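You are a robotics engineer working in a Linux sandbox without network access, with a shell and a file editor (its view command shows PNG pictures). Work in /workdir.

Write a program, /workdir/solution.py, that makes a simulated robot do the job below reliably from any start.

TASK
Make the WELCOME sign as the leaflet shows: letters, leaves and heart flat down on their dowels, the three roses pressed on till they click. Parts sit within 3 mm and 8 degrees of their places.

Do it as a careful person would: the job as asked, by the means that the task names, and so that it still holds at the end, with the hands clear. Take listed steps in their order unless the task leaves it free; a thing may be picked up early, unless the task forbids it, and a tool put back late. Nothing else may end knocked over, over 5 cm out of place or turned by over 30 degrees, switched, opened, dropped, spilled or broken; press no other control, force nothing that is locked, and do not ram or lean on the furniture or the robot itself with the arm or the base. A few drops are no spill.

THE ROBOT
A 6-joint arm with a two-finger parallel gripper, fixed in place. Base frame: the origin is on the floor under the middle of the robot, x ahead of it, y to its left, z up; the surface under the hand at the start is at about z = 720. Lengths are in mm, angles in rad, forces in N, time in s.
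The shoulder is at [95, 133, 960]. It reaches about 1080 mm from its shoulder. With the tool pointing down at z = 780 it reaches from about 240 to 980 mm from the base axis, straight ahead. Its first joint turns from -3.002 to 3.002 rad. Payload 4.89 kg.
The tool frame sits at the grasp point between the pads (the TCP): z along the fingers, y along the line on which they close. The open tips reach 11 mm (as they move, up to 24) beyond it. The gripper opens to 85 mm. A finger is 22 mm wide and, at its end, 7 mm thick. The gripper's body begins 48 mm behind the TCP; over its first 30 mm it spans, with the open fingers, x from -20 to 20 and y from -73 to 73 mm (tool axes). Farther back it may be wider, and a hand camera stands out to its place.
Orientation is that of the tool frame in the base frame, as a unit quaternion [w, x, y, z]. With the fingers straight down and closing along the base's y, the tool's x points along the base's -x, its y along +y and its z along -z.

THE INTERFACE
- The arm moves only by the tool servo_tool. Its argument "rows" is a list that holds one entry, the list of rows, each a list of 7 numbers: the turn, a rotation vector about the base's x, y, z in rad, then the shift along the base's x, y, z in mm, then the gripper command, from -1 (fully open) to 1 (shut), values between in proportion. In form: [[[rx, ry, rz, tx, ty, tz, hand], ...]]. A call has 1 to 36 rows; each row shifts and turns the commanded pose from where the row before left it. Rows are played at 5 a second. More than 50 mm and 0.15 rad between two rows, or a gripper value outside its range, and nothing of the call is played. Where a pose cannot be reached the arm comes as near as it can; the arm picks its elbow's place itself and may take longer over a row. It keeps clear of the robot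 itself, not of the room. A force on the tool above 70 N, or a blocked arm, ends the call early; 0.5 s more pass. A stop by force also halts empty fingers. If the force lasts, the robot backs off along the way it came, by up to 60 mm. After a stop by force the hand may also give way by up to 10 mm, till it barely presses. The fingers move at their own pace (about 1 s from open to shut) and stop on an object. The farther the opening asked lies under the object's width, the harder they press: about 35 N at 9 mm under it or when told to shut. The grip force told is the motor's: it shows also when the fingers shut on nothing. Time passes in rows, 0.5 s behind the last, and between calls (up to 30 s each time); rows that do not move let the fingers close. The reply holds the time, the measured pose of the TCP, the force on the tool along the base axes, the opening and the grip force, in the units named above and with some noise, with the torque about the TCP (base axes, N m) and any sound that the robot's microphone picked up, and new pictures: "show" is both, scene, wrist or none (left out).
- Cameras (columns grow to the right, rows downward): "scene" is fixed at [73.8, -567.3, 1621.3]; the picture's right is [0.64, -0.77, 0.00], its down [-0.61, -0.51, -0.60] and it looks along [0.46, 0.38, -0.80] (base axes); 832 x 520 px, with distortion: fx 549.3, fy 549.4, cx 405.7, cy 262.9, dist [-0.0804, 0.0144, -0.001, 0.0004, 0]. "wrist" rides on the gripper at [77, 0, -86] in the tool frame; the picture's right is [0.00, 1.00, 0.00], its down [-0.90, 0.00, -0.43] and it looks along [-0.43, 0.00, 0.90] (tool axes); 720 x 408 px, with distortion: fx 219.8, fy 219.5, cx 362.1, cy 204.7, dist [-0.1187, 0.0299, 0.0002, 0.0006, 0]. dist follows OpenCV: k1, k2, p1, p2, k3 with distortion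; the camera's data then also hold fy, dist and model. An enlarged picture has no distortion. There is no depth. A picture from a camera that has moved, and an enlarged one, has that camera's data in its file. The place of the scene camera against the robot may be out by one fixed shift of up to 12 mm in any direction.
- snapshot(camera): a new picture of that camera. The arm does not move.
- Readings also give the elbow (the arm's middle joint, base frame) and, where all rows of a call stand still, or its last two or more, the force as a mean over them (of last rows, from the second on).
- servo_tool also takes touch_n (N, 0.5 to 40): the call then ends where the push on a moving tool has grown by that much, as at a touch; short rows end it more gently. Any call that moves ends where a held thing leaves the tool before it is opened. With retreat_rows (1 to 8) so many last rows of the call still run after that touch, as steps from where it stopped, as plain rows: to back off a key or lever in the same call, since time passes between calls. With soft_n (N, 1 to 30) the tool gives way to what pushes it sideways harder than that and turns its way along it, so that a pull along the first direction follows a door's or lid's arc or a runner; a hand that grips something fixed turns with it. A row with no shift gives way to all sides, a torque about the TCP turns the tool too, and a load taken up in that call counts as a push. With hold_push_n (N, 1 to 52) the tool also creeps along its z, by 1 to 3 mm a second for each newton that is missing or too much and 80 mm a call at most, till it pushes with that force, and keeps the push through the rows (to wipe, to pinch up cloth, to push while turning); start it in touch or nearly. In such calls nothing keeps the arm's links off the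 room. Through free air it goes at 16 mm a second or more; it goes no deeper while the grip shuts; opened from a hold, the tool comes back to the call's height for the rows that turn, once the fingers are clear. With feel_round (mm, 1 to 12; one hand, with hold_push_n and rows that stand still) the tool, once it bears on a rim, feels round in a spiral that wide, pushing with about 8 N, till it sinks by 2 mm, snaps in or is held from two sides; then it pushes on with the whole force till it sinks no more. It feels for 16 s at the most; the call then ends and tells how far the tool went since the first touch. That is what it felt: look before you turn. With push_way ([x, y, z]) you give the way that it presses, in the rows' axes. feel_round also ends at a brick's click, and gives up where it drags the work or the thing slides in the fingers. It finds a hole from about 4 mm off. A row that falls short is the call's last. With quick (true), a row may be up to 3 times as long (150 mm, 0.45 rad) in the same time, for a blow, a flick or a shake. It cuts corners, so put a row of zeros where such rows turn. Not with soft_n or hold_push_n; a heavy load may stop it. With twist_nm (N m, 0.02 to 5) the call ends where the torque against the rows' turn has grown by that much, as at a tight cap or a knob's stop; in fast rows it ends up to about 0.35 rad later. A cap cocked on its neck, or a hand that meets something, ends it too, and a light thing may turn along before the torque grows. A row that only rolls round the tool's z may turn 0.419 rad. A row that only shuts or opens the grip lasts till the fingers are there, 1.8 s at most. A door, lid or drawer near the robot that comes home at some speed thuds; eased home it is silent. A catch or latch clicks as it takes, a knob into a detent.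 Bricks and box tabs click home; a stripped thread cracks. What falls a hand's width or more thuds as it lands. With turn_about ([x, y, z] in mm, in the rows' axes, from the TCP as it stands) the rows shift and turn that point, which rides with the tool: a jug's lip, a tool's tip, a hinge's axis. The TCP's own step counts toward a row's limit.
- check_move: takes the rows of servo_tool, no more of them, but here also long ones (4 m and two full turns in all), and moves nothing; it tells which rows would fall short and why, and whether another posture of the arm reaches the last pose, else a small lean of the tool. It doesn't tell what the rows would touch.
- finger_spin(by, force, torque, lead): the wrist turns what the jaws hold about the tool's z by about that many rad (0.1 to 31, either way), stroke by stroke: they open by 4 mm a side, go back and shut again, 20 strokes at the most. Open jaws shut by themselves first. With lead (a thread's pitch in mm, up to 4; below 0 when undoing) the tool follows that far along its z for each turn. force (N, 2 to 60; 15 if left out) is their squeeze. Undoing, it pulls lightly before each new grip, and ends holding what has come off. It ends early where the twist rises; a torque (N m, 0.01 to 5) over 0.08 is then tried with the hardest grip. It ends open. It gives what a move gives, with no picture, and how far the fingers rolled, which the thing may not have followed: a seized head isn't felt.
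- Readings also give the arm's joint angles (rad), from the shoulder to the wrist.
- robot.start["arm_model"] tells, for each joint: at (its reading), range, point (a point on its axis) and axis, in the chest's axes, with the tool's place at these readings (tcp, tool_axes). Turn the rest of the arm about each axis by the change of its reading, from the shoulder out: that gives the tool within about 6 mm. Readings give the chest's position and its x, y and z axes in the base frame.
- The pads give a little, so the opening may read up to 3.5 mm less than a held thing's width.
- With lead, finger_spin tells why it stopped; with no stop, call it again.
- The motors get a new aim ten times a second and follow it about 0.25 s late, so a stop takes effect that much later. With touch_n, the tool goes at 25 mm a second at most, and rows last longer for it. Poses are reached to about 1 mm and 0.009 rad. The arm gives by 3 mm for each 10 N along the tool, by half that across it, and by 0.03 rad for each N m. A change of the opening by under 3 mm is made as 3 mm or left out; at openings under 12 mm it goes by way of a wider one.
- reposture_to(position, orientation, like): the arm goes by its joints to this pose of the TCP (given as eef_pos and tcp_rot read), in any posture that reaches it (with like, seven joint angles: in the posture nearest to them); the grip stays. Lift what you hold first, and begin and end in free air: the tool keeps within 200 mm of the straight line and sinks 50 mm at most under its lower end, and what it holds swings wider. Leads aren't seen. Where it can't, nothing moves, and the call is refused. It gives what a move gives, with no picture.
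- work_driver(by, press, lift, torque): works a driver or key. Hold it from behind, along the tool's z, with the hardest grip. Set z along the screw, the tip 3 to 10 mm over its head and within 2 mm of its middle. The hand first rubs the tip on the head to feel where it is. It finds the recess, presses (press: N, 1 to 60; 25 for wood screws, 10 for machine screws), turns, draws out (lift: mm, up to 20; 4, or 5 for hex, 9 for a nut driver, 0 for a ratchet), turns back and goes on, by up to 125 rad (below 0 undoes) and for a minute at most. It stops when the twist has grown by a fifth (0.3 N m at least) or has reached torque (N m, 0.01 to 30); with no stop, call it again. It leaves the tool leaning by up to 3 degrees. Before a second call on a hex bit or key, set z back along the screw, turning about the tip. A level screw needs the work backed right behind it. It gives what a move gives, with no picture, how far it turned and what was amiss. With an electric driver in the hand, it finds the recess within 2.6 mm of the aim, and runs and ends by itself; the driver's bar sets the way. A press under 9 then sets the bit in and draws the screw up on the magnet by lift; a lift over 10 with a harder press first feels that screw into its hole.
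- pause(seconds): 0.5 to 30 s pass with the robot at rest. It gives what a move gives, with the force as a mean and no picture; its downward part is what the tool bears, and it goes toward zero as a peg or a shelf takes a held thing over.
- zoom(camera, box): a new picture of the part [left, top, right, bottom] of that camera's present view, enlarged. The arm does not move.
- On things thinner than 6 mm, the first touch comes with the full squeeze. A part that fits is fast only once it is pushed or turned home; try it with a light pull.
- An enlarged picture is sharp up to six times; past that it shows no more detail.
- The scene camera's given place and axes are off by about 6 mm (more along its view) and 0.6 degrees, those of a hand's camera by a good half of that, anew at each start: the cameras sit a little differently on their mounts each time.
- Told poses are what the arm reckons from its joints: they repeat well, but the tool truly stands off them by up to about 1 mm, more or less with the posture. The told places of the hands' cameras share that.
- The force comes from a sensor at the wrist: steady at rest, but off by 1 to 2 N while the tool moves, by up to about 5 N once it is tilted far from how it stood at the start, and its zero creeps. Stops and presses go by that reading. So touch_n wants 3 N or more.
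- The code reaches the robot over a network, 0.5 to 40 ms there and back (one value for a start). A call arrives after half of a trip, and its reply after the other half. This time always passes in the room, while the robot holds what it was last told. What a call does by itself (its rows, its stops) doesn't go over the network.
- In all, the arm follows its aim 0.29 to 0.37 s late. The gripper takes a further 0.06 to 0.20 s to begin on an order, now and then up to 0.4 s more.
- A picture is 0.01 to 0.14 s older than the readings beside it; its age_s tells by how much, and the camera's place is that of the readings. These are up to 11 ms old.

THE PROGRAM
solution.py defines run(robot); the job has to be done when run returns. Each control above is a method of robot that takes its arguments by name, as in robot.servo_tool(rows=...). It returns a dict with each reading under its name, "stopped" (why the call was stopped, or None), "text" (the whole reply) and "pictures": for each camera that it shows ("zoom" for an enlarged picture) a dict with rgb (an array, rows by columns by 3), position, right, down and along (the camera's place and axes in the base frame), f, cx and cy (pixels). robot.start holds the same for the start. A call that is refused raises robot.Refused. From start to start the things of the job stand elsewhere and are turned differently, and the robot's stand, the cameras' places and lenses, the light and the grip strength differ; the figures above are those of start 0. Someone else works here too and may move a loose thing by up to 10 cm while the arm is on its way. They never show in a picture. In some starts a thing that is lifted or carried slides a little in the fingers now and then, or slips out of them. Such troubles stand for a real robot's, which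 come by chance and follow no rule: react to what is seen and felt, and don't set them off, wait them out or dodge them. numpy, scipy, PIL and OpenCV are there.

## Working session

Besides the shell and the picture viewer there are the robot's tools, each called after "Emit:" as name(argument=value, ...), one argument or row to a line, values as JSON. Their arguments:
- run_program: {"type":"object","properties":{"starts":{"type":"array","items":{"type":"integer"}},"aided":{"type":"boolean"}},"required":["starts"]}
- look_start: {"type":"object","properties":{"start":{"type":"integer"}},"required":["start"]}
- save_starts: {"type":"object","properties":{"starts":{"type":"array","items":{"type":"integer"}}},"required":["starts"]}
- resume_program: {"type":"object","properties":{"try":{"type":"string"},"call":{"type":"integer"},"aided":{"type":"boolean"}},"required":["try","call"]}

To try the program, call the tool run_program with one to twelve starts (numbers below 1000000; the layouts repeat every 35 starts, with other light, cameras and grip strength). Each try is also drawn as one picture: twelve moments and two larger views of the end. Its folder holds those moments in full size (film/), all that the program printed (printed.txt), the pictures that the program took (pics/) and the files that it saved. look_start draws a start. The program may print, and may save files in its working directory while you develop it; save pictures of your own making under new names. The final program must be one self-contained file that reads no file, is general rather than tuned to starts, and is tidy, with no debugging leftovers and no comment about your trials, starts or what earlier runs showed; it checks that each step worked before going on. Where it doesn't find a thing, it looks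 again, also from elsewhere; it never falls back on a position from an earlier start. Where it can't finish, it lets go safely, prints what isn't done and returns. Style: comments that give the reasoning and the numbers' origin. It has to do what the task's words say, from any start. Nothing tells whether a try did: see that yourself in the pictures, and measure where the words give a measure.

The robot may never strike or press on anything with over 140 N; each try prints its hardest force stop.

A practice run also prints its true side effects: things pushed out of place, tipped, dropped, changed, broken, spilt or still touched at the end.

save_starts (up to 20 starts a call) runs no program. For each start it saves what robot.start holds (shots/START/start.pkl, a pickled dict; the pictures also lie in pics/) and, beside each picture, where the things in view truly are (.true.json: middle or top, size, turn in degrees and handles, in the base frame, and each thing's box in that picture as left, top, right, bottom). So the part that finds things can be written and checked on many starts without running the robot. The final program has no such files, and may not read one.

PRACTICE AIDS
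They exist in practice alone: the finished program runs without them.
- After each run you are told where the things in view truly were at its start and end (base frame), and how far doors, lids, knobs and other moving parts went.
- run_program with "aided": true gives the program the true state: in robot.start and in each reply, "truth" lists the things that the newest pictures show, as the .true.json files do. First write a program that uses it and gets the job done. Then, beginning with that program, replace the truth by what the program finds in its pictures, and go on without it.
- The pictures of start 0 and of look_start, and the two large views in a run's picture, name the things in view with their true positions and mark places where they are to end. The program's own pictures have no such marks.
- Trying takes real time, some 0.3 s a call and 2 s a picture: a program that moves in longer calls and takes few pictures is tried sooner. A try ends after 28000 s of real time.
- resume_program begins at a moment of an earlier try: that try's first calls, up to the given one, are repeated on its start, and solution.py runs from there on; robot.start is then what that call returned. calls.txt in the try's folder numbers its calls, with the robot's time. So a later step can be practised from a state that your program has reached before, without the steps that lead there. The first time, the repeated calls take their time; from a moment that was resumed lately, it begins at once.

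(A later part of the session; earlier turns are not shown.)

```bash
cd /workdir/dev; cat p3_board.py p4_arm.py
```

```text
# The leaflet's steps in their order: shape, and x, y and turn (degrees) on the board.
PLACES = [(shape, flat_pose(x, y, 0, np.radians(angle))) for shape, x, y, angle in [
    (W, -138.2, 0, 0), (E, -86, 0, 0), (L, -45.9, 0, 0), (C, -2.7, 0, 0),
    (O, 46.95, 0, 0), (M, 101, 0, 0), (E, 149.3, 0, 0),
    (LEAF, -112, 88, 24.4), (LEAF, 112, 88, -24.4), (LEAF, -115, -83, -42.3), (LEAF, 115, -83, 42.3),
    (LEAF, -60, -112, -12.2), (LEAF, 60, -112, 12.2),
    (HEART, 0, -112.5, 0),
    (LARGE_ROSE, 0, 118, 0), (SMALL_ROSE, -58, 106, 0), (SMALL_ROSE, 58, 106, 0)]]
SHAPES = [W, E, L, C, O, M, LEAF, HEART, LARGE_ROSE, SMALL_ROSE]

BOARD_RADIUS, BOARD_THICKNESS, BAND = 184.9, 21.0, 46.3     # BAND: half the white stripe
DOWEL_HEIGHT, DOWEL_RADIUS, HOLE_RADIUS = 9.0, 2.5, 2.86
MAT_HALF, MAT_THICKNESS = np.array([140.0, 110.0]), 9.0     # the two trays that the parts lie about
LEAFLET = (158.0, 210.0, 262.0)     # its top corners, from the middle of its foot


# ----------------------------------------------------------------- pictures

class View:
    """An enlarged (so undistorted) picture, and where the camera and the tool stood."""

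    def __init__(self, picture, camera, tool, opening):
        self.rgb = cv2.GaussianBlur(picture['rgb'].astype(np.float32), (0, 0), 0.7)
        self.f, self.centre = picture['f'], np.array([picture['cx'], picture['cy']])
        self.size = np.array(self.rgb.shape[1::-1])
        self.camera, self.tool, self.opening = camera, tool, opening
        self.hidden = np.zeros(self.rgb.shape[:2], np.uint8)
        for piece in hand_pieces(opening):
            corners = self.project(apply(tool, piece)).clip(-3e4, 3e4)
            cv2.fillConvexPoly(self.hidden, cv2.convexHull(np.int32(corners)), 1)

    def project(self, points):
        local = (points - self.camera[:3, 3]) @ self.camera[:3, :3]
        return local[..., :2] / np.maximum(local[..., 2:], 1.0) * self.f + self.centre

    def on_level(self, pixels, z):
        """Where the rays through these pixels meet a level plane."""
        rays = at_height((np.asarray(pixels) - self.centre) / self.f, 1) @ self.camera[:3, :3].T
        return self.camera[:3, 3] + rays * (z - self.camera[2, 3]) / rays[..., 2:]

    def pixels_per_mm(self, point):
        return self.f / max(1.0, (point - self.camera[:3, 3]) @ self.camera[:3, 2])

    def colours(self, pixels):
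        return sample(self.rgb, pixels)

    def hide(self, shape, placed):
        """Leaves a part out of what is measured in this picture."""
        self.hidden = self.hidden | cv2.dilate(draw(shape, placed, self.project, self.size), np.ones((5, 5), np.uint8))

    def shows(self, pixels):
        inside = ((pixels > 2) & (pixels < self.size - 3)).all(-1)
        return inside & (sample(self.hidden, pixels, cv2.INTER_NEAREST) == 0)


def sample(image, pixels, how=cv2.INTER_LINEAR):
    pixels = np.asarray(pixels, np.float32)
    if not pixels.size:
        return np.zeros(pixels.shape[:-1] + image.shape[2:], image.dtype)
    table = pixels.reshape(len(pixels), -1, 2)
    return cv2.remap(image, table, None, how).reshape(pixels.shape[:-1] + image.shape[2:])


def tip_reach(opening):
    """How far the fingertips stand beyond the TCP; measured by touching the table."""
    return np.interp(opening, [0, 10.5, 25.2, 42.4, 53.1, 68.5, 85.3], [24.1, 24.4, 24, 22.4, 20.3, 16.7, 10.8])


def hand_pieces(opening):
    """Convex pieces, in the tool frame, that cover the hand as its own camera sees it."""
    half, tip = opening / 2, tip_reach(opening)
    pieces = [grid([-21, 21], [-75, 75], [-50, -80])]
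    for side in (-1, 1):
        pad = grid([-12, 12], [half - 1, half + 9], [tip + 1, tip - 40])
        knuckle = grid([-15, 15], [half + 1, half + 23], [tip - 27, tip - 50])
        links = np.vstack([grid([-21, 21], [half + 1, half + 28], [tip - 37]), grid([-21, 21], [5, 75], [-62])])
        pieces += [piece * [1, side, 1] for piece in (pad, knuckle, links)]
    return pieces


def warmth(rgb):
    """High on wood, low on the table and on white paint; shadows leave it alone."""
    return np.log((rgb[..., 0] + 8) / (rgb[..., 2] + 8))


def blush(rgb):
    """Above zero on red and pink, near zero on the table, below on wood and on green."""
    return np.log((rgb[..., 0] + 8) * (rgb[..., 2] + 8) / (rgb[..., 1] + 8) ** 2)


# Weights of red, green and blue whose sum falls from a part of that colour to table and wood alike.
# Being linear, they put a blurred edge where it truly is.
OPPONENT = {'black': (-0.4, -0.35, -0.25), 'green': (-2.4, 2.8, -0.6), 'red': (0.8, -1.8, 0.7), 'pink': (1.3, -2.8, 1.3)}


class Edges:
    """Points of a model, each with the line in one picture that it should lie on."""

    def __init__(self, view, points, pixels, normals, offset, good, weight=1.0):
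        self.view, self.weight, self.sought = view, weight, len(points)
        self.points, self.normals = points[good], normals[good]
        self.pixels = pixels[good] + offset[good, None] * self.normals

    def misses(self, placed):
        return ((self.view.project(apply(placed, self.points)) - self.pixels) * self.normals).sum(1)


def across(view, points, ways):
    """The pixels of these points, and unit normals of the edges that run along `ways`."""
    pixels = view.project(points)
    tangent = unit(view.project(points + 0.1 * ways) - pixels)
    return pixels, np.c_[tangent[:, 1], -tangent[:, 0]]


def scan(view, pixels, normals, reach, respond, least):
    """Searches along each normal for the peak of a response; gives the offsets and which count."""
    if not len(pixels):
        return np.zeros(0), np.zeros(0, bool)
    steps = np.arange(-np.ceil(reach) - 5, np.ceil(reach) + 5.1, 0.5)
    track = pixels[:, None] + normals[:, None] * steps[:, None]
    response = respond(view.colours(track))
    # A peak near the expected place wins over a somewhat stronger one far from it.
    allowed = (abs(steps) <= reach) & ndimage.minimum_filter1d(view.shows(track), 13, axis=1)
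    peak = (response * allowed * (1 - 0.5 * (steps / reach) ** 2)).argmax(1).clip(3, len(steps) - 4)
    rows = np.arange(len(peak))
    for _ in range(2):
        peak = peak + np.argmax([response[rows, peak + k] for k in (-1, 0, 1)], 0) - 1
    a, b, c = (response[rows, peak + k] for k in (-1, 0, 1))
    offset = steps[peak] + 0.25 * (a - c) / np.minimum(a + c - 2 * b, -1e-9)
    return offset, allowed[rows, peak] & (b > least) & (b >= a) & (b >= c)


def fall(values):
    """The size of a step down along each row of half-pixel samples."""
    return -8 * ndimage.gaussian_filter1d(values, 2.2, axis=1, order=1)


def solve(start, misses, spread, rounds=6):
    """Robust least squares (Cauchy weights, 0.6 px) with a Gaussian prior about zero."""
    x, spread = np.array(start, float), np.array(spread, float)
    for k in range(rounds):
        r, weight = misses(x)
        slope = np.stack([(misses(x + d)[0] - r) / 1e-4 for d in np.eye(len(x)) * 1e-4], 1)
        scale = max(0.6, 1.5 * np.median(abs(r)))
        w = weight / (1 + (r / scale) ** 2) / scale ** 2
        x -= np.linalg.solve(slope.T @ (slope * w[:, None]) + np.diag(spread ** -2.0),
                             slope.T @ (w * r) + x / spread ** 2)
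    return x


def gather(edge_sets, placed):
    """All misses for one pose of the model, with their weights."""
    return (np.concatenate([e.misses(placed) for e in edge_sets]),
            np.concatenate([np.full(len(e.points), e.weight) for e in edge_sets]))


# ------------------------------------------------- fitting a part to pictures

def draw(shape, placed, project, size):
    """The part's silhouette as a mask, under a projection to pixels."""
    mask = np.zeros(size[::-1], np.uint8)
    pixels = np.int32(np.round(project(apply(placed, shape.corners)).clip(-4000, 4000) * 16))
    first = 0
    for face in shape.faces:
        rings = []
        for ring in face:
            rings.append(pixels[first:first + len(ring)])
            first += len(ring)
        cv2.fillPoly(mask, rings, 1, shift=4)
    return mask


def visible_edges(view, shape, placed):
    """The model's edge points with their pixels and normals; which are on the silhouette, which well inside."""
    pixels, normals = across(view, apply(placed, shape.points), shape.ways @ placed[:3, :3].T)
    corner = pixels.min(0) - 12
    fine = min(2.0, 900 / np.ptp(pixels, axis=0).max())
    size = np.int32((pixels.max(0) + 12 - corner) * fine)
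    mask = draw(shape, placed, lambda p: (view.project(p) - corner) * fine, size)
    steps = np.array([-6, -4 / fine, -1.8 / fine, 1.8 / fine, 4 / fine, 6])[:, None]
    filled = sample(mask, (pixels[:, None] + normals[:, None] * steps - corner) * fine, cv2.INTER_NEAREST)
    side = filled @ np.array([0, 1, 1, -1, -1, 0])
    # An upright edge seen end on crowds its points together; these are thinned out.
    spacing = np.linalg.norm(view.project(apply(placed, shape.points + shape.ways)) - pixels, axis=1)
    counts = np.diff(np.floor(np.cumsum((1.3 * spacing / view.pixels_per_mm(placed[:3, 3])).clip(0, 1))), prepend=0) > 0
    counts &= view.shows(pixels + 4 * normals) & view.shows(pixels - 4 * normals)
    return pixels, normals * np.where(side < 0, -1, 1)[:, None], counts & (abs(side) == 2), counts & filled.all(1)


def relative(response, rgb):
    return response / (rgb.mean((1, 2))[:, None] + 15)


def any_step(rgb):
    return relative(np.linalg.norm(fall(rgb), axis=2), rgb)


def part_edges(view, shape, placed, reach_mm):
    """Finds the silhouette and, once the pose is close, the holes' rims and the top face's other edges."""
    reach = max(2.0, reach_mm * view.pixels_per_mm(placed[:3, 3]))
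    pixels, normals, outer, inner = visible_edges(view, shape, placed)
    at, out = pixels[outer], normals[outer]
    offset, good = scan(view, at, out, reach, lambda rgb: relative(fall(rgb @ OPPONENT[shape.colour]), rgb), 0.07)
    finer, strong = scan(view, at + offset[:, None] * out, out, 2.0, any_step, 0.3)
    found = [Edges(view, shape.points[outer], at, out, offset + finer * strong, good)]
    if isinstance(shape, Flat) and reach_mm < 2:
        ring = at_height(circle(1, 14), 0)
        rims = np.vstack([at_height(hole, shape.height) + HOLE_RADIUS * ring for hole in shape.holes])
        at, out = across(view, apply(placed, rims), np.tile(np.cross(ring, UP), (2, 1)) @ placed[:3, :3].T)
        seen = view.shows(at)
        found.append(Edges(view, rims[seen], at[seen], out[seen], *scan(view, at[seen], out[seen], reach, any_step, 0.09), 0.7))
        inner &= shape.points[:, 2] > shape.height - BEVEL[1] - 0.01
        at, out = pixels[inner], normals[inner]
        found.append(Edges(view, shape.points[inner], at, out, *scan(view, at, out, reach, any_step, 0.07), 0.3))
    return found


def fit_part(views, shape, guess, spread, reaches=(4, 2.5, 1.4, 0.8, 0.5)):
    """Refines a pose; also gives the share of the model's edges that then lie within 0.35 mm of a real one.

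    `spread` says how far the guess may be out: three shifts and three turns in the part's axes.
    """
    def placed(x):
        return guess @ pose(UP * shape.height / 2) @ nudge(x) @ pose(-UP * shape.height / 2)

    x = np.zeros(6)
    for reach in reaches:
        edge_sets = [edges for view in views for edges in part_edges(view, shape, placed(x), reach)]
        if sum(len(edges.points) for edges in edge_sets) < 25:
            return guess, 0.0
        x = solve(x, lambda x: gather(edge_sets, placed(x)), spread, 4)
    hits = [(abs(edges.misses(placed(x))) < max(1.0, 0.35 * edges.view.pixels_per_mm(guess[:3, 3]))).sum()
            for edges in edge_sets]
    return placed(x), sum(hits) / sum(edges.sought for edges in edge_sets)


# ------------------------------------------------ fitting the board to pictures

def etched_lines():
    """Points on the etched outlines: places, directions, and the step that each belongs to."""
    rows = [(apply(place, at_height(points, 0)), at_height(ways, 0) @ place[:3, :3].T, np.full(len(points), k))
            for k, (shape, place) in enumerate(PLACES) if isinstance(shape, Flat)
            for points, ways in (along(outline, 2.0) for outline in shape.outlines)]
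    return [np.concatenate(column) for column in zip(*rows)]


def wooden_edges():
    """Points on the rim, and on the white stripe's sides, with bare wood to the left of their way."""
    rim, ways = (at_height(column, 0) for column in along(circle(BOARD_RADIUS, 360), 6))
    bare = abs(rim[:, 1]) > BAND + 6
    stripe = grid(np.arange(-165, 166, 5.0), [BAND, -BAND], [0])
    return (rim[bare], ways[bare]), (stripe, np.cross(np.sign(stripe) * [0, 1, 0], UP))


ETCHED, (RIM, STRIPE) = etched_lines(), wooden_edges()
MAT = np.array([(-1, -1), (1, -1), (1, 1), (-1, 1)]) * MAT_HALF


def wood_edges(view, placed, reach_mm, points, ways, outer):
    """Finds where a level wooden face ends."""
    reach = max(2.0, reach_mm * view.pixels_per_mm(placed[:3, 3]))
    where, ways = apply(placed, points), ways @ placed[:3, :3].T
    pixels, normals = across(view, where, -ways)
    # Where an outer edge faces the camera, the side shows below it in the same wood.
    keep = view.shows(pixels) & ~(outer & ((np.cross(ways, UP) * (view.camera[:3, 3] - where)).sum(1) > 0))
    points, pixels, normals = points[keep], pixels[keep], normals[keep]
    found = scan(view, pixels, normals, reach, lambda rgb: relative(fall(rgb[..., 0] - rgb[..., 2]), rgb), 0.06)
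    return Edges(view, points, pixels, normals, *found, 0.2)


def mat_edges(view, mat, reach_mm):
    points, ways = along(MAT, 6)
    return [wood_edges(view, mat, reach_mm, at_height(points, 0), at_height(ways, 0), True)]


def board_edges(view, board, reach_mm, covered=()):
    """Finds the stripe and the rim and, once the pose is close, the etched lines."""
    found = [wood_edges(view, board, reach_mm, *RIM, True), wood_edges(view, board, reach_mm, *STRIPE, False)]
    if reach_mm < 2.5:
        reach = max(2.0, reach_mm * view.pixels_per_mm(board[:3, 3]))
        points, ways, step = ETCHED
        pixels, normals = across(view, apply(board, points), ways @ board[:3, :3].T)
        keep = view.shows(pixels) & ~np.isin(step, covered)
        points, pixels, normals = points[keep], pixels[keep], normals[keep]
        offset, good = scan(view, pixels, normals, reach, lambda rgb: 12 * ndimage.gaussian_filter1d(
            np.log(rgb[..., 0] + 0.3 * rgb[..., 1] + 10), 2.2, axis=1, order=2), 0.025)
        found.append(Edges(view, points, pixels, normals, offset, good))
    return found


def fit_face(views, find_edges, guess, spread, reaches):
    """Refines the pose of the board or a mat; also gives, for each set of edges, the share that agrees."""
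    x = np.zeros(6)
    for reach in reaches:
        edge_sets = [edges for view in views for edges in find_edges(view, guess @ nudge(x), reach)]
        if sum(len(edges.points) for edges in edge_sets) < 20:
            return guess, [0.0] * len(edge_sets)
        x = solve(x, lambda x: gather(edge_sets, guess @ nudge(x)), spread, 4)
    placed = guess @ nudge(x)
    return placed, [(abs(edges.misses(placed)) < 1.2).sum() / (edges.sought + 3) for edges in edge_sets]


def fit_mount(views, board, mount):
    """Finds the camera's true place on the hand together with the board's pose.

    The task gives the camera's told place as good to 3 or 4 mm and 0.006 rad.
    """
    def misses(x):
        for view in views:
            view.camera = view.tool @ mount @ nudge(x[6:])
        return gather(edge_sets, board @ nudge(x[:6]))

    x, edge_sets = np.zeros(12), []
    for reach in (12, 6, 3, 2, 1.2, 0.8):
        edge_sets = [edges for view in views for edges in board_edges(view, board @ nudge(x[:6]), reach)]
        x = solve(x, misses, [20, 20, 20, 0.01, 0.01, 0.1, 4, 4, 4, 0.01, 0.01, 0.01], 4)
        left, weight = misses(x)
    return board @ nudge(x[:6]), mount @ nudge(x[6:]), weight[abs(left) < 0.8].sum()


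# ------------------------------------------------------------------ the arm

DOWN = np.diag([-1.0, 1.0, -1.0])       # fingers straight down, closing along the base's y
FULL_OPENING = 85.0
GIVE = 0.4      # mm that the arm yields for each newton of a push; measured on the board


class Trouble(Exception):
    """A step went wrong; whoever catches it decides what to try next."""


class Missing(Trouble):
    """A part is nowhere on the table; trying again would not help."""


def hand_pose(position, yaw, lean=(0, 0)):
    return pose(position, turn([*lean, 0]) @ turn(yaw * UP) @ DOWN)


def lean_and_yaw(tool):
    axis = np.cross(-UP, tool[:3, 2])
    lean = unit(axis) * np.arctan2(np.linalg.norm(axis), -tool[2, 2])
    return lean[:2], yaw_of(turn(-lean) @ tool[:3, :3] @ DOWN)


def told_camera(picture):
    u, _, vt = np.linalg.svd(np.stack([picture[axis] for axis in ('right', 'down', 'along')], 1))
    return pose(picture['position'], u @ vt)


class Arm:
    """Moves, grips and takes pictures.  The link lengths are those of start['arm_model']."""

    def __init__(self, robot):
        self.robot, self.asked, self.clicks = robot, FULL_OPENING, 0
        self.note(robot.start)
        self.shoulder = np.add(robot.start['chest position'], robot.start['arm_model']['point'][0])
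        self.lens = robot.start['pictures']['wrist']
        self.told_mount = inverse(self.tool) @ told_camera(self.lens)
        self.mount = self.told_mount

    def note(self, reply):
        self.reply, self.opening = reply, reply['gripper_width']
        self.tool = pose(reply['eef_pos'], Rotation.from_quat(np.roll(reply['tcp_rot'], -1)).as_matrix())
        self.force = np.array(reply.get('mean force', reply['wrist_force']), float)
        self.listen(reply)

    def listen(self, reply):
        """Counts the roses that are fast: one snaps as it clicks home, and pops if it comes off again."""
        for sound in re.findall('snap|click|pop', str(reply.get('heard', ''))):
            self.clicks += -1 if sound == 'pop' else 1

    def posture(self, tool):
        """The first joint's angle, the wrist's roll, and the middles of the wrist's three housings."""
        wrist = tool[:3, 3] - 242 * tool[:3, 2]
        x, y = (wrist - self.shoulder)[:2]
        swing = np.arctan2(y, x) - np.arcsin(min(1, 127 / np.hypot(x, y)))
        side = np.array([-np.sin(swing), np.cos(swing), 0])
        knuckle = wrist - 100 * unit(np.cross(tool[:3, 2], side))
        roll = (lean_and_yaw(tool)[1] - swing + np.pi) % (2 * np.pi) - np.pi
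        return swing, roll, np.array([wrist, knuckle, knuckle - 127 * side])

    def reaches(self, tool, spare=0.0):
        """Arm and forearm make 816 mm and the wrist rolls 3.05 rad; both are used a little short of that."""
        _, roll, housings = self.posture(tool)
        return 260 < np.linalg.norm(housings[2] - self.shoulder) < 802 - spare and abs(roll) < 2.9 - spare / 150

    def between(self, first, last, step=45.0):
        """Poses on the way; the yaw goes the way round that the wrist allows."""
        ends = []
        for tool in (first, last):
            swing, roll, _ = self.posture(tool)
            ends.append(np.r_[tool[:3, 3], swing + roll, lean_and_yaw(tool)[0]])
        change = ends[1] - ends[0]
        count = int(max(np.linalg.norm(change[:3]), 330 * np.linalg.norm(change[3:])) / step) + 1
        return [hand_pose(v[:3], v[3], v[4:]) for v in np.linspace(*ends, count + 1)[1:]]

    def play(self, rows, **options):
        """Plays rows of a turn and a shift; gives the reason if they were stopped."""
        hand = 1 - 2 * self.asked / FULL_OPENING
        rows = [[float(v) for v in (*row, hand)] for row in rows]
        for first in range(0, len(rows), 36):
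            self.note(self.robot.servo_tool(rows=[rows[first:first + 36]], **options))
            if self.reply['stopped']:
                return self.reply['stopped']
        return None

    def rows(self, targets, step=45.0, rest=3):
        rows, at = [], self.tool
        for target in targets:
            for tool in self.between(at, target, step):
                rows.append([*turn_vector(tool[:3, :3] @ at[:3, :3].T), *(tool[:3, 3] - at[:3, 3])])
                at = tool
            rows.append(np.zeros(6))        # the arm lags by more than a row and would cut the corner
        return rows[:-1] + [np.zeros(6)] * rest

    def move(self, *targets, step=45.0):
        """Through free air; after three still rows the arm is at rest for a picture."""
        stopped = self.play(self.rows(targets, step))
        if stopped:
            raise Trouble(stopped)

    def feel(self, target, touch, step, via=None):
        """Creeps towards a pose; tells whether it touched something before."""
        stopped = self.play(self.rows([target] if via is None else [via, target], step, 2), touch_n=touch)
        if stopped and 'as much as was asked' not in stopped:
            raise Trouble(stopped)
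        return bool(stopped)

    def set_opening(self, opening):
        self.asked = float(np.clip(opening, 0, FULL_OPENING))
        self.play([np.zeros(6)] * 3)

    def look(self, point=None, zoom=1.0):
        """A picture of the hand camera, enlarged about a point."""
        lens = self.lens
        size = np.array(lens['rgb'].shape[1::-1])
        middle = size / 2
        if point is not None:
            local = apply(inverse(self.tool @ self.mount), point)
            ray = local[:2] / max(local[2], 1.0)
            k1, k2 = lens['dist'][:2]
            square = min(ray @ ray, 3.0)
            middle = ray * (1 + k1 * square + k2 * square ** 2) * lens['f'] + [lens['cx'], lens['cy']]
        half = size / 2 / zoom
        middle = np.clip(middle, half, size - half)
        box = [int(round(v)) for v in (*(middle - half), *(middle + half))]
        reply = self.robot.zoom(camera='wrist', box=box)
        self.listen(reply)
        return self.view(reply['pictures']['zoom'])

    def view(self, picture):
        # The picture's axes tell the tool's turn more finely than the three decimals of the reading.
        tool = pose(self.tool[:3, 3], told_camera(picture)[:3, :3] @ self.told_mount[:3, :3].T)
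        return View(picture, tool @ self.mount, tool, self.opening)
```

```bash
cd /workdir/dev; cat p5_scene.py p6_grip.py
```

```text
# ----------------------------------------------------- the table from above

class Chart:
    """A level grid about a point: rows run along x, columns along y."""

    def __init__(self, centre, half, cell):
        self.cell, self.corner = cell, np.asarray(centre[:2]) - half
        self.shape = tuple(np.int32(2 * np.array(half) / cell) + 1)
        self.xy = self.corner + cell * np.stack(np.indices(self.shape), -1)

    def pixels(self, points):
        return ((points[..., :2] - self.corner) / self.cell)[..., ::-1]

    def inside(self, outline):
        mask = np.zeros(self.shape, np.uint8)
        return cv2.fillPoly(mask, [np.int32(self.pixels(outline) * 16)], 1, shift=4) > 0

    def photo(self, view, z, measure, plain=...):
        """A colour measure on a level plane, less its median over the plain cells; NaN where unseen."""
        pixels = view.project(at_height(self.xy, z))
        values = np.where(view.shows(pixels), measure(view.colours(pixels)), np.nan)
        return values - (np.nanmedian(values[plain]) if np.isfinite(values[plain]).any() else np.nan)

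    def signs(self, views, z, measure, full, plain=...):
        """From -1 where the measure is plain to 1 where it is `full` above that; 0 where unseen."""
        photos = np.array([2 * (self.photo(view, z, measure, plain) / full).clip(0, 1) - 1 for view in views])
        return np.nansum(photos, 0) / np.maximum(1, np.isfinite(photos).sum(0))

    def match(self, signs, pattern, radius, yaws):
        """Where a pattern (a function of x and y, giving 1, -1 or 0) fits best: score, x, y and yaw."""
        count = int(radius / self.cell)
        x, y = self.cell * (np.indices((2 * count + 1,) * 2) - count)
        found = []
        for yaw in yaws:
            kernel = pattern(x * np.cos(yaw) + y * np.sin(yaw), y * np.cos(yaw) - x * np.sin(yaw))
            kernel = (kernel > 0) / (kernel > 0).sum() - (kernel < 0) / (kernel < 0).sum()
            score = cv2.filter2D(np.float32(signs), -1, kernel / 2, borderType=cv2.BORDER_CONSTANT)
            best = np.unravel_index(score.argmax(), score.shape)
            found.append((score[best], *self.xy[best], yaw))
        return max(found)


# How far a guessed pose may be out, in its own axes: three shifts and three turns.
ON_A_LEVEL = [10, 10, 0.01, 1e-4, 1e-4, 0.1]
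LYING = [5, 5, 0.1, 0.003, 0.003, 0.2]
TIPPED = [5, 5, 0.4, 0.03, 0.03, 0.2]
IN_HAND = [2, 2, 1, 0.05, 0.05, 0.1]
SEATED = [1, 1, 0.3, 0.02, 0.02, 0.1]


def board_pattern(x, y):
    r = np.hypot(x, y)
    return np.where((r < BOARD_RADIUS) & (abs(y) > BAND), 1, -1) * (r < BOARD_RADIUS + 24)


def mat_pattern(x, y):
    beyond = np.maximum(abs(x) - MAT_HALF[0], abs(y) - MAT_HALF[1])
    return np.where(beyond < 0, 1, -1) * (abs(beyond) < 24)


def leaflet_pattern(x, y):
    """The white margin along the leaflet's foot, against the table before and beside it."""
    paper = (x > 0) & (abs(y) < LEAFLET[1])
    return np.where(paper, 1, -1) * ((abs(x) < 13) & (abs(y) < LEAFLET[1] + 40))


def hand_points(opening):
    """Points on the hand's underside and flanks, in the tool frame."""
    half, tip = opening / 2, tip_reach(opening)
    finger = np.vstack([grid(np.linspace(-11, 11, 7), half + np.array([0, 3.5, 7]), [tip]),
                        grid([-11, 0, 11], [half, half + 8], [tip - 8, tip - 16]),
                        grid([-14, 0, 14], [half + 12, half + 22], [tip - 27]),
                        grid([-20, 0, 20], [half + 27], [tip - 37])])
    body = grid([-20, 20], np.linspace(-73, 73, 9), [-48, -78])
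    camera_and_brackets = grid([-75, -40, 55, 85, 115], [-40, 0, 40], [-75, -135])
    return np.vstack([finger, finger * [1, -1, 1], body, camera_and_brackets, at_height(circle(50, 8), -180)])


HOUSING = np.vstack([at_height(circle(62, 8), -25), -62 * UP])     # the underside of a wrist joint


class Part:
    """A loose part, where it was last seen, and the holds that were tried on it."""

    def __init__(self, shape, placed, tried=()):
        self.shape, self.pose, self.tried = shape, placed, list(tried)
        self.share = 0 #DEV

    @property
    def middle(self):
        return apply(self.pose, UP * self.shape.height / 2)


class Scene:
    """What is known of the table, and how high things stand on it."""

    def __init__(self, board):
        self.board, self.table = board, board[2, 3] - BOARD_THICKNESS
        self.chart = Chart(board[:3, 3], [560, 820], 2.0)
        self.mats, self.leaflet, self.table_colour, self.loose, self.done = [], None, np.ones(3), [], set()
        self.strange = np.zeros(self.chart.shape, bool)
        self.rebuild()

    def place(self, step):
        return self.board @ PLACES[step][1]

    def follow(self, board):
        """Takes over a new place of the board; it slides at a few newtons."""
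        self.board = flat_pose(*board[:2, 3], self.board[2, 3], yaw_of(board))
        self.loose = [part for part in self.loose if all(apart(part.pose, self.place(step)) > 10 for step in self.done)]
        self.rebuild()

    def on_board(self, part):
        return apart(part.pose, self.board) < BOARD_RADIUS

    def seats(self, step, placed):
        """Whether a part in this pose is down on that step's dowels; beside or upon them it is 9 mm out or more."""
        shape, off = PLACES[step][0], inverse(self.place(step)) @ placed
        holes = apply(off, at_height(shape.holes, 0))
        miss = min(abs(holes - at_height(shape.holes, 0) @ turn(angle * UP).T).max() for angle in shape.turns)
        return miss < 4 and tilt_of(off) < 0.1

    def height_at(self, heights, points):
        return sample(heights, self.chart.pixels(points).clip(0, np.array(self.chart.shape[::-1]) - 1),
                      cv2.INTER_NEAREST)

    def behind_leaflet(self, view, points):
        if self.leaflet is None:
            return np.zeros(points.shape[:-1], bool)
        eye, points = (apply(inverse(self.leaflet), p) for p in (view.camera[:3, 3], points))
        depth, half, top = LEAFLET
        way = (eye @ [-top, 0, depth]) / ((eye - points) @ [-top, 0, depth])
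        hit = eye + way[..., None] * (points - eye)
        return (way > 0) & (way < 1) & (abs(hit[..., 1]) < half + 8) & (hit[..., 2] < top + 8)

    def read_table(self, views):
        """Finds the mats, the leaflet and whatever else stands about, in wide pictures."""
        chart = Chart(self.board[:3, 3], [560, 820], 4.0)
        offset = chart.xy - self.board[:2, 3]
        beyond = np.linalg.norm(offset, axis=-1) - BOARD_RADIUS
        known, plain = beyond < 8, abs(beyond - 35) < 25
        # The least wooden half of a ring round the board is bare table, and sets the colours.
        warmest = np.fmax.reduce([chart.photo(view, self.table, warmth, plain) for view in views])
        plain &= warmest < np.nanmedian(warmest[plain])
        signs = chart.signs(views, self.table, lambda rgb: np.log(rgb[..., 2] + 8), 0.25, plain)
        signs[known | (offset[..., 0] < 0)] = -1                # the leaflet faces the robot across the board
        score, x, y, yaw = chart.match(signs, leaflet_pattern, 260, np.radians(np.arange(-40, 41, 2)))
        self.leaflet = flat_pose(x, y, self.table, yaw) if score > 0.3 else None
        level, self.mats = self.table + MAT_THICKNESS, []
        ring = views[0].project(at_height(chart.xy[plain], self.table))
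        self.table_colour = np.median(views[0].colours(ring[views[0].shows(ring)]), 0)
        signs = chart.signs(views, level, warmth, 0.2, plain)
        for _ in range(2):
            score, x, y, yaw = chart.match(np.where(known, -1, signs), mat_pattern, 215, np.radians(np.arange(0, 180, 4)))
            if score > 0.4:
                self.mats.append(fit_face(views, mat_edges, flat_pose(x, y, level, yaw), ON_A_LEVEL, (10, 5, 3))[0])
                known |= chart.inside(apply(self.mats[-1], at_height(MAT * 1.1, 0)))
        # A tall thing hides its own footprint from everywhere.  So what is strongly coloured in all
        # pictures, larger than a part, and neither board nor mat, is kept clear of.
        coloured = np.zeros(chart.shape, bool)
        for view in views:
            tint = abs(chart.photo(view, self.table, warmth, plain) + 0.12)     # floors and shadows are bluish
            tint[self.behind_leaflet(view, at_height(chart.xy, self.table))] = np.nan
            known |= tint < 0.28
            coloured |= tint > 0.28
        coloured &= ~known
        strange = ndimage.binary_propagation(ndimage.binary_opening(coloured, np.ones((15, 15))), mask=coloured)
        self.strange = cv2.resize(np.uint8(strange), self.chart.shape[::-1], interpolation=cv2.INTER_NEAREST) > 0
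        self.rebuild()

    def rebuild(self):
        """The ground that parts can lie on, and the tall things with a tight and a roomy margin."""
        chart = self.chart
        self.ground = np.full(chart.shape, self.table, np.float32)
        for mat in self.mats:
            self.ground[chart.inside(apply(mat, at_height(MAT, 0)))] = mat[2, 3]
        self.ground[chart.inside(apply(self.board, at_height(circle(BOARD_RADIUS, 60), 0)))] = self.board[2, 3]
        tall = np.float32(self.table + 600 * self.strange)
        if self.leaflet is not None:
            x, y, _ = np.moveaxis(apply(inverse(self.leaflet), at_height(chart.xy, 0)), -1, 0)
            depth, half, top = LEAFLET
            under = (x > 0) & (x < depth + 40) & (abs(y) < half)
            tall = np.maximum(tall, np.float32(self.table + under * np.minimum(x * top / depth + 5, top)))
        self.tall = [widened(tall, margin / chart.cell) for margin in (12, 36)]

    def stamp(self, heights, shape, placed):
        rows, columns = np.nonzero(draw(shape, placed, self.chart.pixels, self.chart.shape[::-1]))
        top = apply(placed, shape.corners)[:, 2].max()
        if tilt_of(placed) < 0.8 and isinstance(shape, Flat):
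            face = apply(placed, UP * shape.height)
            top = np.minimum(top, face[2] - (self.chart.xy[rows, columns] - face[:2]) @ placed[:2, 2] / placed[2, 2])
        heights[rows, columns] = np.maximum(heights[rows, columns], top)

    def support(self, filling=None):
        """The ground with the finished parts on it, and the dowels but for those of the step at hand."""
        heights = self.ground.copy()
        for step, (shape, _) in enumerate(PLACES):
            if step in self.done:
                self.stamp(heights, shape, self.place(step))
            for hole in shape.holes if step != filling else ():
                dowel = self.chart.inside(apply(self.place(step), at_height(hole + circle(DOWEL_RADIUS, 8), 0)))
                heights[dowel] = np.maximum(heights[dowel], self.board[2, 3] + DOWEL_HEIGHT)
        return heights

    def obstacles(self, without=None, filling=None):
        """Height maps of all but one part, with a tight and with a roomy margin."""
        heights = self.support(filling)
        for part in self.loose:
            if part is not without:
                self.stamp(heights, part.shape, part.pose)
        return [np.maximum(widened(heights, cells), tall) for cells, tall in zip((1, 3), self.tall)]

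    def resting_poses(self, view, shape, guess, any_way):
        """The ways that a part seen there can lie: on what is known to be under it, or else tipped any way."""
        rim = apply(guess, at_height(np.vstack([along(outline, 3)[0] for outline in shape.outlines]), 0))
        rim[:, 2] = self.height_at(self.support(), rim)
        middle = apply(guess, UP * shape.height / 2)
        if any_way:
            normals = unit(at_height(circle(0.33, 7), 1))
            planes = [np.r_[normal, -(at_height(rim[:, :2], rim[:, 2].min()) @ normal).max()] for normal in normals]
        else:
            hull = ConvexHull(np.vstack([rim, rim - 5 * UP])).equations
            hull = hull[hull[:, 2] > 0.7]
            # The part rests on the facet under its middle; 7 mm allow for the error in where that is.
            spots = middle[:2] + np.vstack([[0, 0], circle(7, 6)])
            planes = [np.r_[UP, -np.median(rim[:, 2])]]
            planes += [hull[(-(hull[:, :2] @ spot + hull[:, 3]) / hull[:, 2]).argmin()] for spot in spots]
        poses = []
        for plane in planes:
            normal, ray = plane[:3], middle - view.camera[:3, 3]
            centre = middle + ray * (shape.height / 2 - plane[3] - normal @ middle) / (normal @ ray)
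            axis = np.cross(guess[:3, 2], normal)
            placed = pose(centre - normal * shape.height / 2,
                          turn(unit(axis) * np.arcsin(np.linalg.norm(axis))) @ guess[:3, :3])
            if all(normal @ other[:3, 2] < 0.99 or abs(placed[2, 3] - other[2, 3]) > 3 for other in poses):
                poses.append(placed)
        return poses

    def identify(self, view, present, point, shapes):
        """The part that best explains a patch of colour, or None."""
        guesses = sorted((guess for shape in shapes for guess in outline_matches(view, present, point, shape)),
                         key=lambda guess: -guess[0])
        guesses = [guess for guess in guesses if guess[0] > max(0.2, 0.7 * guesses[0][0])]
        best, part = 0.0, None
        for any_way, enough, count in ((False, 1.25, 14), (True, 1.15, 3)):
            for _, shape, guess in guesses[:count]:
                if best > enough:
                    break
                for start in self.resting_poses(view, shape, guess, any_way):
                    placed, share = refit(view, shape, start)
                    merit = share + 0.5 * outline_score(view, present, shape, placed) - 0.02 * tipped(start) - 0.05 * any_way
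                    if merit > best and share > 0.55 and in_full_view(view, shape, placed):
                        best, part = merit, Part(shape, placed)
                        part.share, part.merit = share, merit #DEV
        return part if best > 0.85 else None

    def notice(self, view):
        """Brings the list of loose parts up to date with all that this picture shows."""
        for part in list(self.loose):
            if in_full_view(view, part.shape, part.pose) and refit(view, part.shape, part.pose)[1] < 0.75:
                self.loose.remove(part)
        level = self.table + 15
        middle = view.on_level(view.size / 2, level)
        chart = Chart(middle, [1.1 * np.linalg.norm(middle - view.camera[:3, 3])] * 2, 3.0)
        pixels = view.project(at_height(chart.xy, level))
        free = view.shows(pixels) & (self.height_at(self.tall[0], chart.xy) < level + 20)
        free &= ~self.behind_leaflet(view, at_height(chart.xy, level))      # its drawings show the same parts
        for colours in (('black',), ('green',), ('red', 'pink')):
            present = presence(colours[0], view, self.table_colour)
            above = sample(present, pixels) * free
            blobs = ndimage.gaussian_filter(above, 3) - ndimage.gaussian_filter(above, 8)
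            peaks = np.argwhere((blobs == ndimage.maximum_filter(blobs, 7)) & (blobs > 0.1))
            for peak in sorted(map(tuple, peaks), key=lambda peak: -blobs[peak]):
                point = at_height(chart.xy[peak], level)
                known = [Part(PLACES[step][0], self.place(step)) for step in self.done] + self.loose
                if any(covers(view, part, point) for part in known if part.shape.colour in colours):
                    continue
                level_there = self.height_at(self.ground, point[None])[0]
                point = view.on_level(pixels[peak], level_there + 8) - 8 * UP
                part = self.identify(view, present, point, [shape for shape in SHAPES if shape.colour in colours])
                if part and not any(apart(part.pose, other.pose) < 12 for other in known):
                    self.loose.append(part)


def tipped(placed):
    return tilt_of(placed) > 0.05


def refit(view, shape, placed):
    return fit_part([view], shape, placed, TIPPED if tipped(placed) else LYING)


def presence(colour, view, table_colour):
    """Per pixel, from 0 on table, wood and floor to about 1 on a part of this colour; pink counts as red."""
    rgb = view.rgb * np.float32(table_colour.mean() / table_colour)
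    if colour == 'black':       # a long ramp, so that a letter still stands out of the arm's shadow
        light = np.log(rgb.max(-1) + 8)
        present = (np.median(light[view.hidden == 0]) - light - 0.2).clip(0, 1) * (2 - abs(blush(rgb)) / 0.15).clip(0, 1)
    elif colour == 'green':
        present = (np.log((rgb[..., 1] + 8) / (rgb[..., 0] + 8)) - 0.05) / 0.1
    else:
        present = (blush(rgb) - 0.17) / 0.15
    return np.float32(present.clip(0, 1) * (view.hidden == 0))


def in_full_view(view, shape, placed):
    return view.shows(view.project(apply(placed, shape.points))).mean() > 0.97


def covers(view, part, point):
    """Whether the part hides this point in the picture, or all but does."""
    hull = cv2.convexHull(np.float32(view.project(apply(part.pose, part.shape.corners))))
    return cv2.pointPolygonTest(hull, tuple(map(float, view.project(point))), True) > -3 * view.pixels_per_mm(point)


def outline_window(view, present, point):
    """A square of 140 mm about a point at one pixel a millimetre, and the projection into it."""
    centre, scale = view.project(point), view.pixels_per_mm(point)
    window = sample(present, centre + scale * (np.stack(np.indices((141, 141))[::-1], -1) - 70))
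    return window, lambda points: (view.project(points) - centre) / scale + 70


def fringe(mask):
    return cv2.dilate(mask, np.ones((9, 9), np.uint8)) - mask


def outline_score(view, present, shape, placed):
    """The correlation of the part's silhouette with the patch of its colour."""
    window, project = outline_window(view, present, placed[:3, 3])
    mask = draw(shape, placed, project, (141, 141))
    inside, outside = window[mask > 0], window[fringe(mask) > 0]
    contrast = inside.mean() - outside.mean()
    return contrast / np.sqrt(contrast ** 2 + 2 * inside.var() + 2 * outside.var() + 0.01)


def outline_matches(view, present, point, shape):
    """The four best places and turns of a shape's silhouette within 22 mm of a point, with their scores."""
    window, project = outline_window(view, present, point)
    found = []
    for yaw in np.arange(0, 2 * np.pi / len(shape.turns) - 0.01, np.pi / 12):
        mask = draw(shape, flat_pose(*point, yaw), project, (141, 141))
        kernel = np.float32(mask / mask.sum() - fringe(mask) / fringe(mask).sum())
        _, score, _, where = cv2.minMaxLoc(cv2.matchTemplate(window, kernel[22:-22, 22:-22], cv2.TM_CCORR))
        shift = (np.array(where) - 22) * view.pixels_per_mm(point)
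        found.append((score, shape, flat_pose(*view.on_level(view.project(point) + shift, point[2]), yaw)))
    peaks = [guess for k, guess in enumerate(found) if guess[0] >= max(found[k - 1][0], found[(k + 1) % len(found)][0])]
    return sorted(peaks, key=lambda guess: -guess[0])[:4]


def widened(heights, cells):
    return cv2.dilate(heights, cv2.getStructuringElement(cv2.MORPH_ELLIPSE, (2 * int(cells) + 1,) * 2))


# -------------------------------------------------------------------- grips

class Hold:
    """A way to take a part: where the tool stands in the part's frame, and what it costs in safety."""

    def __init__(self, shape, grip, side, pitch, roll, clear, slack):
        x, y, direction, self.width = grip
        self.opening, self.depth = self.width + slack, shape.height - clear - self.width * abs(roll)
        self.cost = 3 * abs(pitch) + 14 * abs(roll) + 0.6 * abs(clear - 2.5) + 0.3 * (9 - slack)
        if isinstance(shape, Flat):
            self.cost += 0.3 * shape.grips.index(grip) + 3 * (direction not in (ACROSS, UPRIGHT))
        self.taking, self.held = (self.tool_for((x, y, clear), direction + side, pitch, angle) for angle in (roll, 0))

    def tool_for(self, where, direction, pitch, roll):
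        """The fingers' lowest corner comes at the height given; a pitched pad is used near that corner."""
        rotation = turn((direction - np.pi / 2) * UP) @ DOWN @ turn([0, pitch, 0]) @ turn([roll, 0, 0])
        inset = 11 * min(0.8, abs(pitch) / 0.8)
        anchor = [-inset * np.sign(rotation[2, 0]), 0, tip_reach(self.width)]
        rise = (11 - inset) * abs(np.sin(pitch)) + self.width / 2 * abs(np.sin(roll))
        return pose(where + rise * UP - rotation @ anchor, rotation)


@functools.cache
def holds_for(shape):
    """All ways to take this shape with both pads at least 4.5 mm down its walls, the cheapest first."""
    pitches, rolls = np.arange(-7, 8) * 0.16, (0, 0.09, -0.09, 0.19, -0.19, 0.29, -0.29)
    holds = [Hold(shape, grip, side, pitch, roll, clear, slack)
             for grip, roll, clear in itertools.product(shape.grips, rolls, (0, 2.5, 4.5, 6.5))
             if clear + grip[3] * abs(roll) < shape.height - 4.5
             for side, pitch, slack in itertools.product((0, np.pi), pitches, (9, 5))]
    return sorted(holds, key=lambda hold: hold.cost)
```

```bash
cd /workdir/dev; cat p7_job.py devwrap.py x_all.py sub.py brief.py
```

```text
# ------------------------------------------------------------------ the job

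LINE_OF_SIGHT = unit(np.array([-0.14, 0, 1]))       # in the tool frame: passes the open fingers
HOVER = 45.0        # above a part or a place: clears a rose's 27 mm, and shows the spot between the fingers
REGRASP = 7.0       # the price of laying a part down and taking it again, on the scale of Hold.cost


class Job:
    def __init__(self, robot):
        self.arm, self.scene, self.wide = Arm(robot), None, []
        self.held, self.gripped = None, 0.0     # the part in the fingers (its pose in the tool frame), and their opening

    # ---- getting about

    def crowding(self, tool, maps, points, gap):
        """How deep the hand would be in the tight and in the roomy map, were it `gap` lower."""
        housings = self.arm.posture(tool)[2]
        points = np.vstack([apply(tool, points), (housings[:, None] + HOUSING).reshape(-1, 3)])
        return [max(0.0, (self.scene.height_at(heights, points) - points[:, 2]).max() + gap) for heights in maps]

    def travel(self, goal, load=np.zeros((0, 3))):
        """Goes up, across and down by the lowest way that is free, wherever the parts may have been moved."""
        arm, start = self.arm, self.arm.tool
        maps = np.maximum(self.scene.obstacles(), self.scene.board[2, 3] + LARGE_ROSE.height)
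        points = np.vstack([hand_points(arm.opening), load])
        hub = self.scene.board[:3, 3] - [90, 0, 0]
        lowest = min(start[2, 3], goal[2, 3])
        best = (np.inf, None)
        for detour, rise in itertools.product(range(3), (0, 12, 25, 45, 70, 110, 170, 250)):
            stops = [start, *([], [pose(hub, start[:3, :3])], [pose(hub, goal[:3, :3])])[detour], goal]
            stops = [moved(stop, UP * max(0, lowest + rise - stop[2, 3])) for stop in stops]
            cost = rise + 120 * (detour > 0)
            if cost >= best[0]:
                continue
            way = [tool for a, b in zip(stops, stops[1:]) for tool in arm.between(a, b, 15)][:-1]
            tight, roomy = np.max([self.crowding(tool, maps, points, 10) for tool in way] + [(0, 0)], 0)
            cost += 40 * tight + 8 * min(roomy, 20) + 3000 * (not all(map(arm.reaches, way + stops[:1] + stops[-1:])))
            if cost < best[0]:
                best = cost, stops
        stops = [start] + best[1] + [goal]
        arm.move(*[b for a, b in zip(stops, stops[1:]) if not np.allclose(a, b)] or [goal])

    def sighting(self, point, distance, yaw, lean=(0, 0)):
        """The tool pose that has this point in clear view at this distance."""
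        rotation = hand_pose(point, yaw, lean)[:3, :3]
        return pose(point - rotation @ (self.arm.mount[:3, 3] + distance * LINE_OF_SIGHT), rotation)

    def vantage(self, point, distance, yaw=None):
        """A free pose within reach to look at a point from, as upright and as near to this yaw as can be."""
        yaw = lean_and_yaw(self.arm.tool)[1] if yaw is None else yaw
        maps, points = self.scene.obstacles(), hand_points(FULL_OPENING)
        leans = np.vstack([[0, 0], circle(0.17, 8), circle(0.34, 8), circle(0.5, 8), circle(0.65, 8)])
        options = sorted((np.linalg.norm(lean) + 0.12 * abs(swing), swing, *lean)
                         for lean in leans for swing in np.radians(np.arange(-180, 180, 30)))
        for _, swing, *lean in options:
            tool = self.sighting(point, distance, yaw + swing, lean)
            if self.arm.reaches(tool, 12) and not any(self.crowding(tool, maps, points, 20)):
                return tool
        raise Trouble('no free place to look from')

    # ---- getting to know the table

    def match_board(self, centre, level, yaws):
        """Looks for the round board with its stripe in a wide picture; None if it is not there."""
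        view, chart = self.arm.look(), Chart(centre, [400, 500], 5.0)
        score, x, y, yaw = chart.match(chart.signs([view], level, warmth, 0.35), board_pattern, 215, yaws)
        if score < 0.5:
            return None
        return fit_face([view], board_edges, flat_pose(x, y, level, yaw), [15, 15, 8, 0.01, 0.01, 0.1], (15, 8, 4))[0]

    def spot_board(self):
        """Looks from high above the near half of the table, then from either side."""
        arm, level = self.arm, 720 + BOARD_THICKNESS        # the task tells the table's height roughly
        arm.set_opening(FULL_OPENING)
        arm.move(moved(arm.tool, UP * max(0, 1040 - arm.tool[2, 3])))
        for x, y in ((560, -80), (480, -330), (480, 170)):
            arm.move(hand_pose((x, y, 1040), 0, (0, -0.15)))
            board = self.match_board((x + 100, y), level, np.radians(np.arange(0, 180, 5)))
            if board is not None:
                return board
        raise Trouble('the board is nowhere to be seen')

    def calibrate(self, rough):
        """Turned and leaning views of the board tell the camera's error apart from the board's place."""
        arm, close, wide = self.arm, [], self.wide
        for yaw, lean in ((0, (0, -0.35)), (1.4, (0, -0.1)), (0, (0.35, -0.1)), (0, (-0.35, -0.1)), (-1.6, (0, -0.1))):
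            arm.move(self.sighting(rough[:3, 3] - [30, 0, 0], 290, yaw, lean))
            close.append(arm.look(rough[:3, 3] - [30, 0, 0], 2))
            wide.append(arm.look())
        # The stripe leaves open which side is up; only the right choice meets the etched outlines.
        fits = []
        for half_turn in (0, np.pi):
            for view in close:
                view.camera = view.tool @ arm.told_mount
            fits.append(fit_mount(close, rough @ flat_pose(0, 0, 0, half_turn), arm.told_mount))
        board, arm.mount, support = max(fits, key=lambda fit: fit[2])
        print('calibration', [f[2] for f in fits], board[:3, 3].round(2), np.degrees(yaw_of(board)), np.degrees(tilt_of(board)), (inverse(arm.told_mount) @ arm.mount)[:3, 3].round(2)) #DEV
        if support < 200:
            raise Trouble('the outlines on the board cannot be made out')
        for view in wide:
            view.camera = view.tool @ arm.mount
        self.scene = Scene(flat_pose(*board[:3, 3], yaw_of(board)))
        self.scene.read_table(wide)


# ---- DEV
import pickle as _pk, time as _t, sys as _sys, builtins as _b, traceback as _tb
DEV={'views':[],'n':0,'notes':[]}
_log=open('log.txt','w'); _rep=open('replies.txt','w')
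def print(*a,**k):
    _b.print(*a,**k,file=_log); _log.flush()
    if globals().get('DEV_ECHO'): _b.print(*a,**k)
class _Limit(BaseException): pass
class _Proxy:
    Refused=None
    def __init__(s,r): s._r=r; s.start=r.start; s.Refused=r.Refused
    def __getattr__(s,k):
        f=getattr(s._r,k)
        def g(**kw):
            DEV['n']+=1
            out=f(**kw)
            _rep.write('#%d %s %s\n%s\n'%(DEV['n'],k,{a:b for a,b in kw.items() if a!='rows'},out.get('text'))); _rep.flush()
            if 'truth' in out: DEV['notes'].append(('truth',DEV['n'],out['truth']))
            st=out.get('stopped')
            if st and 'as much as was asked' not in st: print('   [call %d stopped: %s]'%(DEV['n'],st[:150]))
            w=[l for l in out.get('text','').split('\n') if any(w in l.lower() for w in('sound','click','thud','heard'))]
            if w: print('   [call %d heard: %s]'%(DEV['n'],w))
            if out.get('clock',0)>globals().get('DEV_CLOCK',1300): raise _Limit()
            return out
        return g
if 'DEV_STEPS' in globals(): DEV['steps']=DEV_STEPS
np.set_printoptions(suppress=True,precision=2)
_view=Arm.view
def _logged(s,picture):
    v=_view(s,picture)
    f=_sys._getframe(2)
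    DEV['views'].append(dict(n=DEV['n'],tool=v.tool,mount=s.mount,opening=v.opening,tag=f.f_code.co_name,f=picture['f'],cx=picture['cx'],cy=picture['cy']))
    v.n=DEV['n']
    return v
Arm.view=_logged
_run=run
def run(robot):
    t=_t.time()
    try: _run(_Proxy(robot))
    except _Limit: _b.print('DEV LIMIT')
    except Exception: _b.print(_tb.format_exc()); print(_tb.format_exc())
    finally:
        j=DEV.get('job')
        _pk.dump(dict(views=DEV['views'],notes=DEV['notes'],mount=j and j.arm.mount,told=j and j.arm.told_mount,board=j and j.scene and j.scene.board,
                      mats=j and j.scene and j.scene.mats, leaflet=j and j.scene and j.scene.leaflet, colour=j and j.scene and j.scene.table_colour),open('meta.pkl','wb'))
        _b.print('real',round(_t.time()-t),'cpu',round(_t.process_time()),'calls',DEV['n'],'pics',len(DEV['views']),'clock',j and j.arm.reply.get('clock'),'done',j and j.scene and len(j.scene.done))

def sub(f,a,b):
    s=open('/workdir/dev/'+f).read(); assert s.count(a)>=1,(f,a); open('/workdir/dev/'+f,'w').write(s.replace(a,b))
def between(f,a,b,new):
    s=open('/workdir/dev/'+f).read(); i=s.index(a); j=s.index(b,i) if b else len(s); open('/workdir/dev/'+f,'w').write(s[:i]+new+s[j:])
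import sys,re,glob
# prints only what is out of the ordinary in a run's log
for d in sorted(glob.glob('/workdir/runs/'+sys.argv[1]+'*')):
    print('==',d.split('/')[-1]); last=None; shown=True; hs=[]
    for l in open(d+'/log.txt'):
        l=l.rstrip(); odd=True
        m=re.match(r'(\S.*?) +n\d+ at.*plan ([\d.]+).*share ([\d.]+)/([\d.]+) shift ([\d.]+) grip (-?[\d.]+)',l)
        if m:
            last=l; shown=False; odd=float(m[2])>5 or float(m[4])<.65 or float(m[5])>2 or abs(float(m[6]))>2
            if odd: print(l[:170]); shown=True
            continue
        m=re.match(r' +held n\d+ share ([\d.]+) d \[(.*?)\] \[(.*?)\] \| board n\d+ \[(.*?)\] \[(.*?)\]',l)
        if m:
            f=lambda s:[float(x) for x in s.split()]
            odd=float(m[1])<.65 or max(map(abs,f(m[2])))>2.2 or max(map(abs,f(m[3])))>5 or min(f(m[4])[:2])<.55 or max(map(abs,f(m[5])))>2.5
        m=re.match(r' +lower n\d+ h (-?[\d.]+)',l)
        if m: odd=not -2<float(m[1])<3.2
        m=re.match(r' +sits (\d+) n\d+ share ([\d.]+) \[(.*?)\]',l)
        if m: odd=float(m[2])<.62 or max(abs(float(x)) for x in m[3].split())>2.5
        if re.match(r' +press h|calibration|   \[call \d+ heard: \[.heard: snap.\]|\| board',l): odd=l.startswith('| board') and min(float(x) for x in l.split('[')[1].split(']')[0].split()[:2])<.55
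        m=re.match(r' +pressed h (\S+) \[(.*?)\]',l)
        if m: hs.append(m[2].split()[2]); odd=False
        if odd:
            if not shown and last and not l.startswith('not done'): print(last[:150]); shown=True
            print(l[:190].replace('np.float64',''))
    print('   press forces',hs)
```

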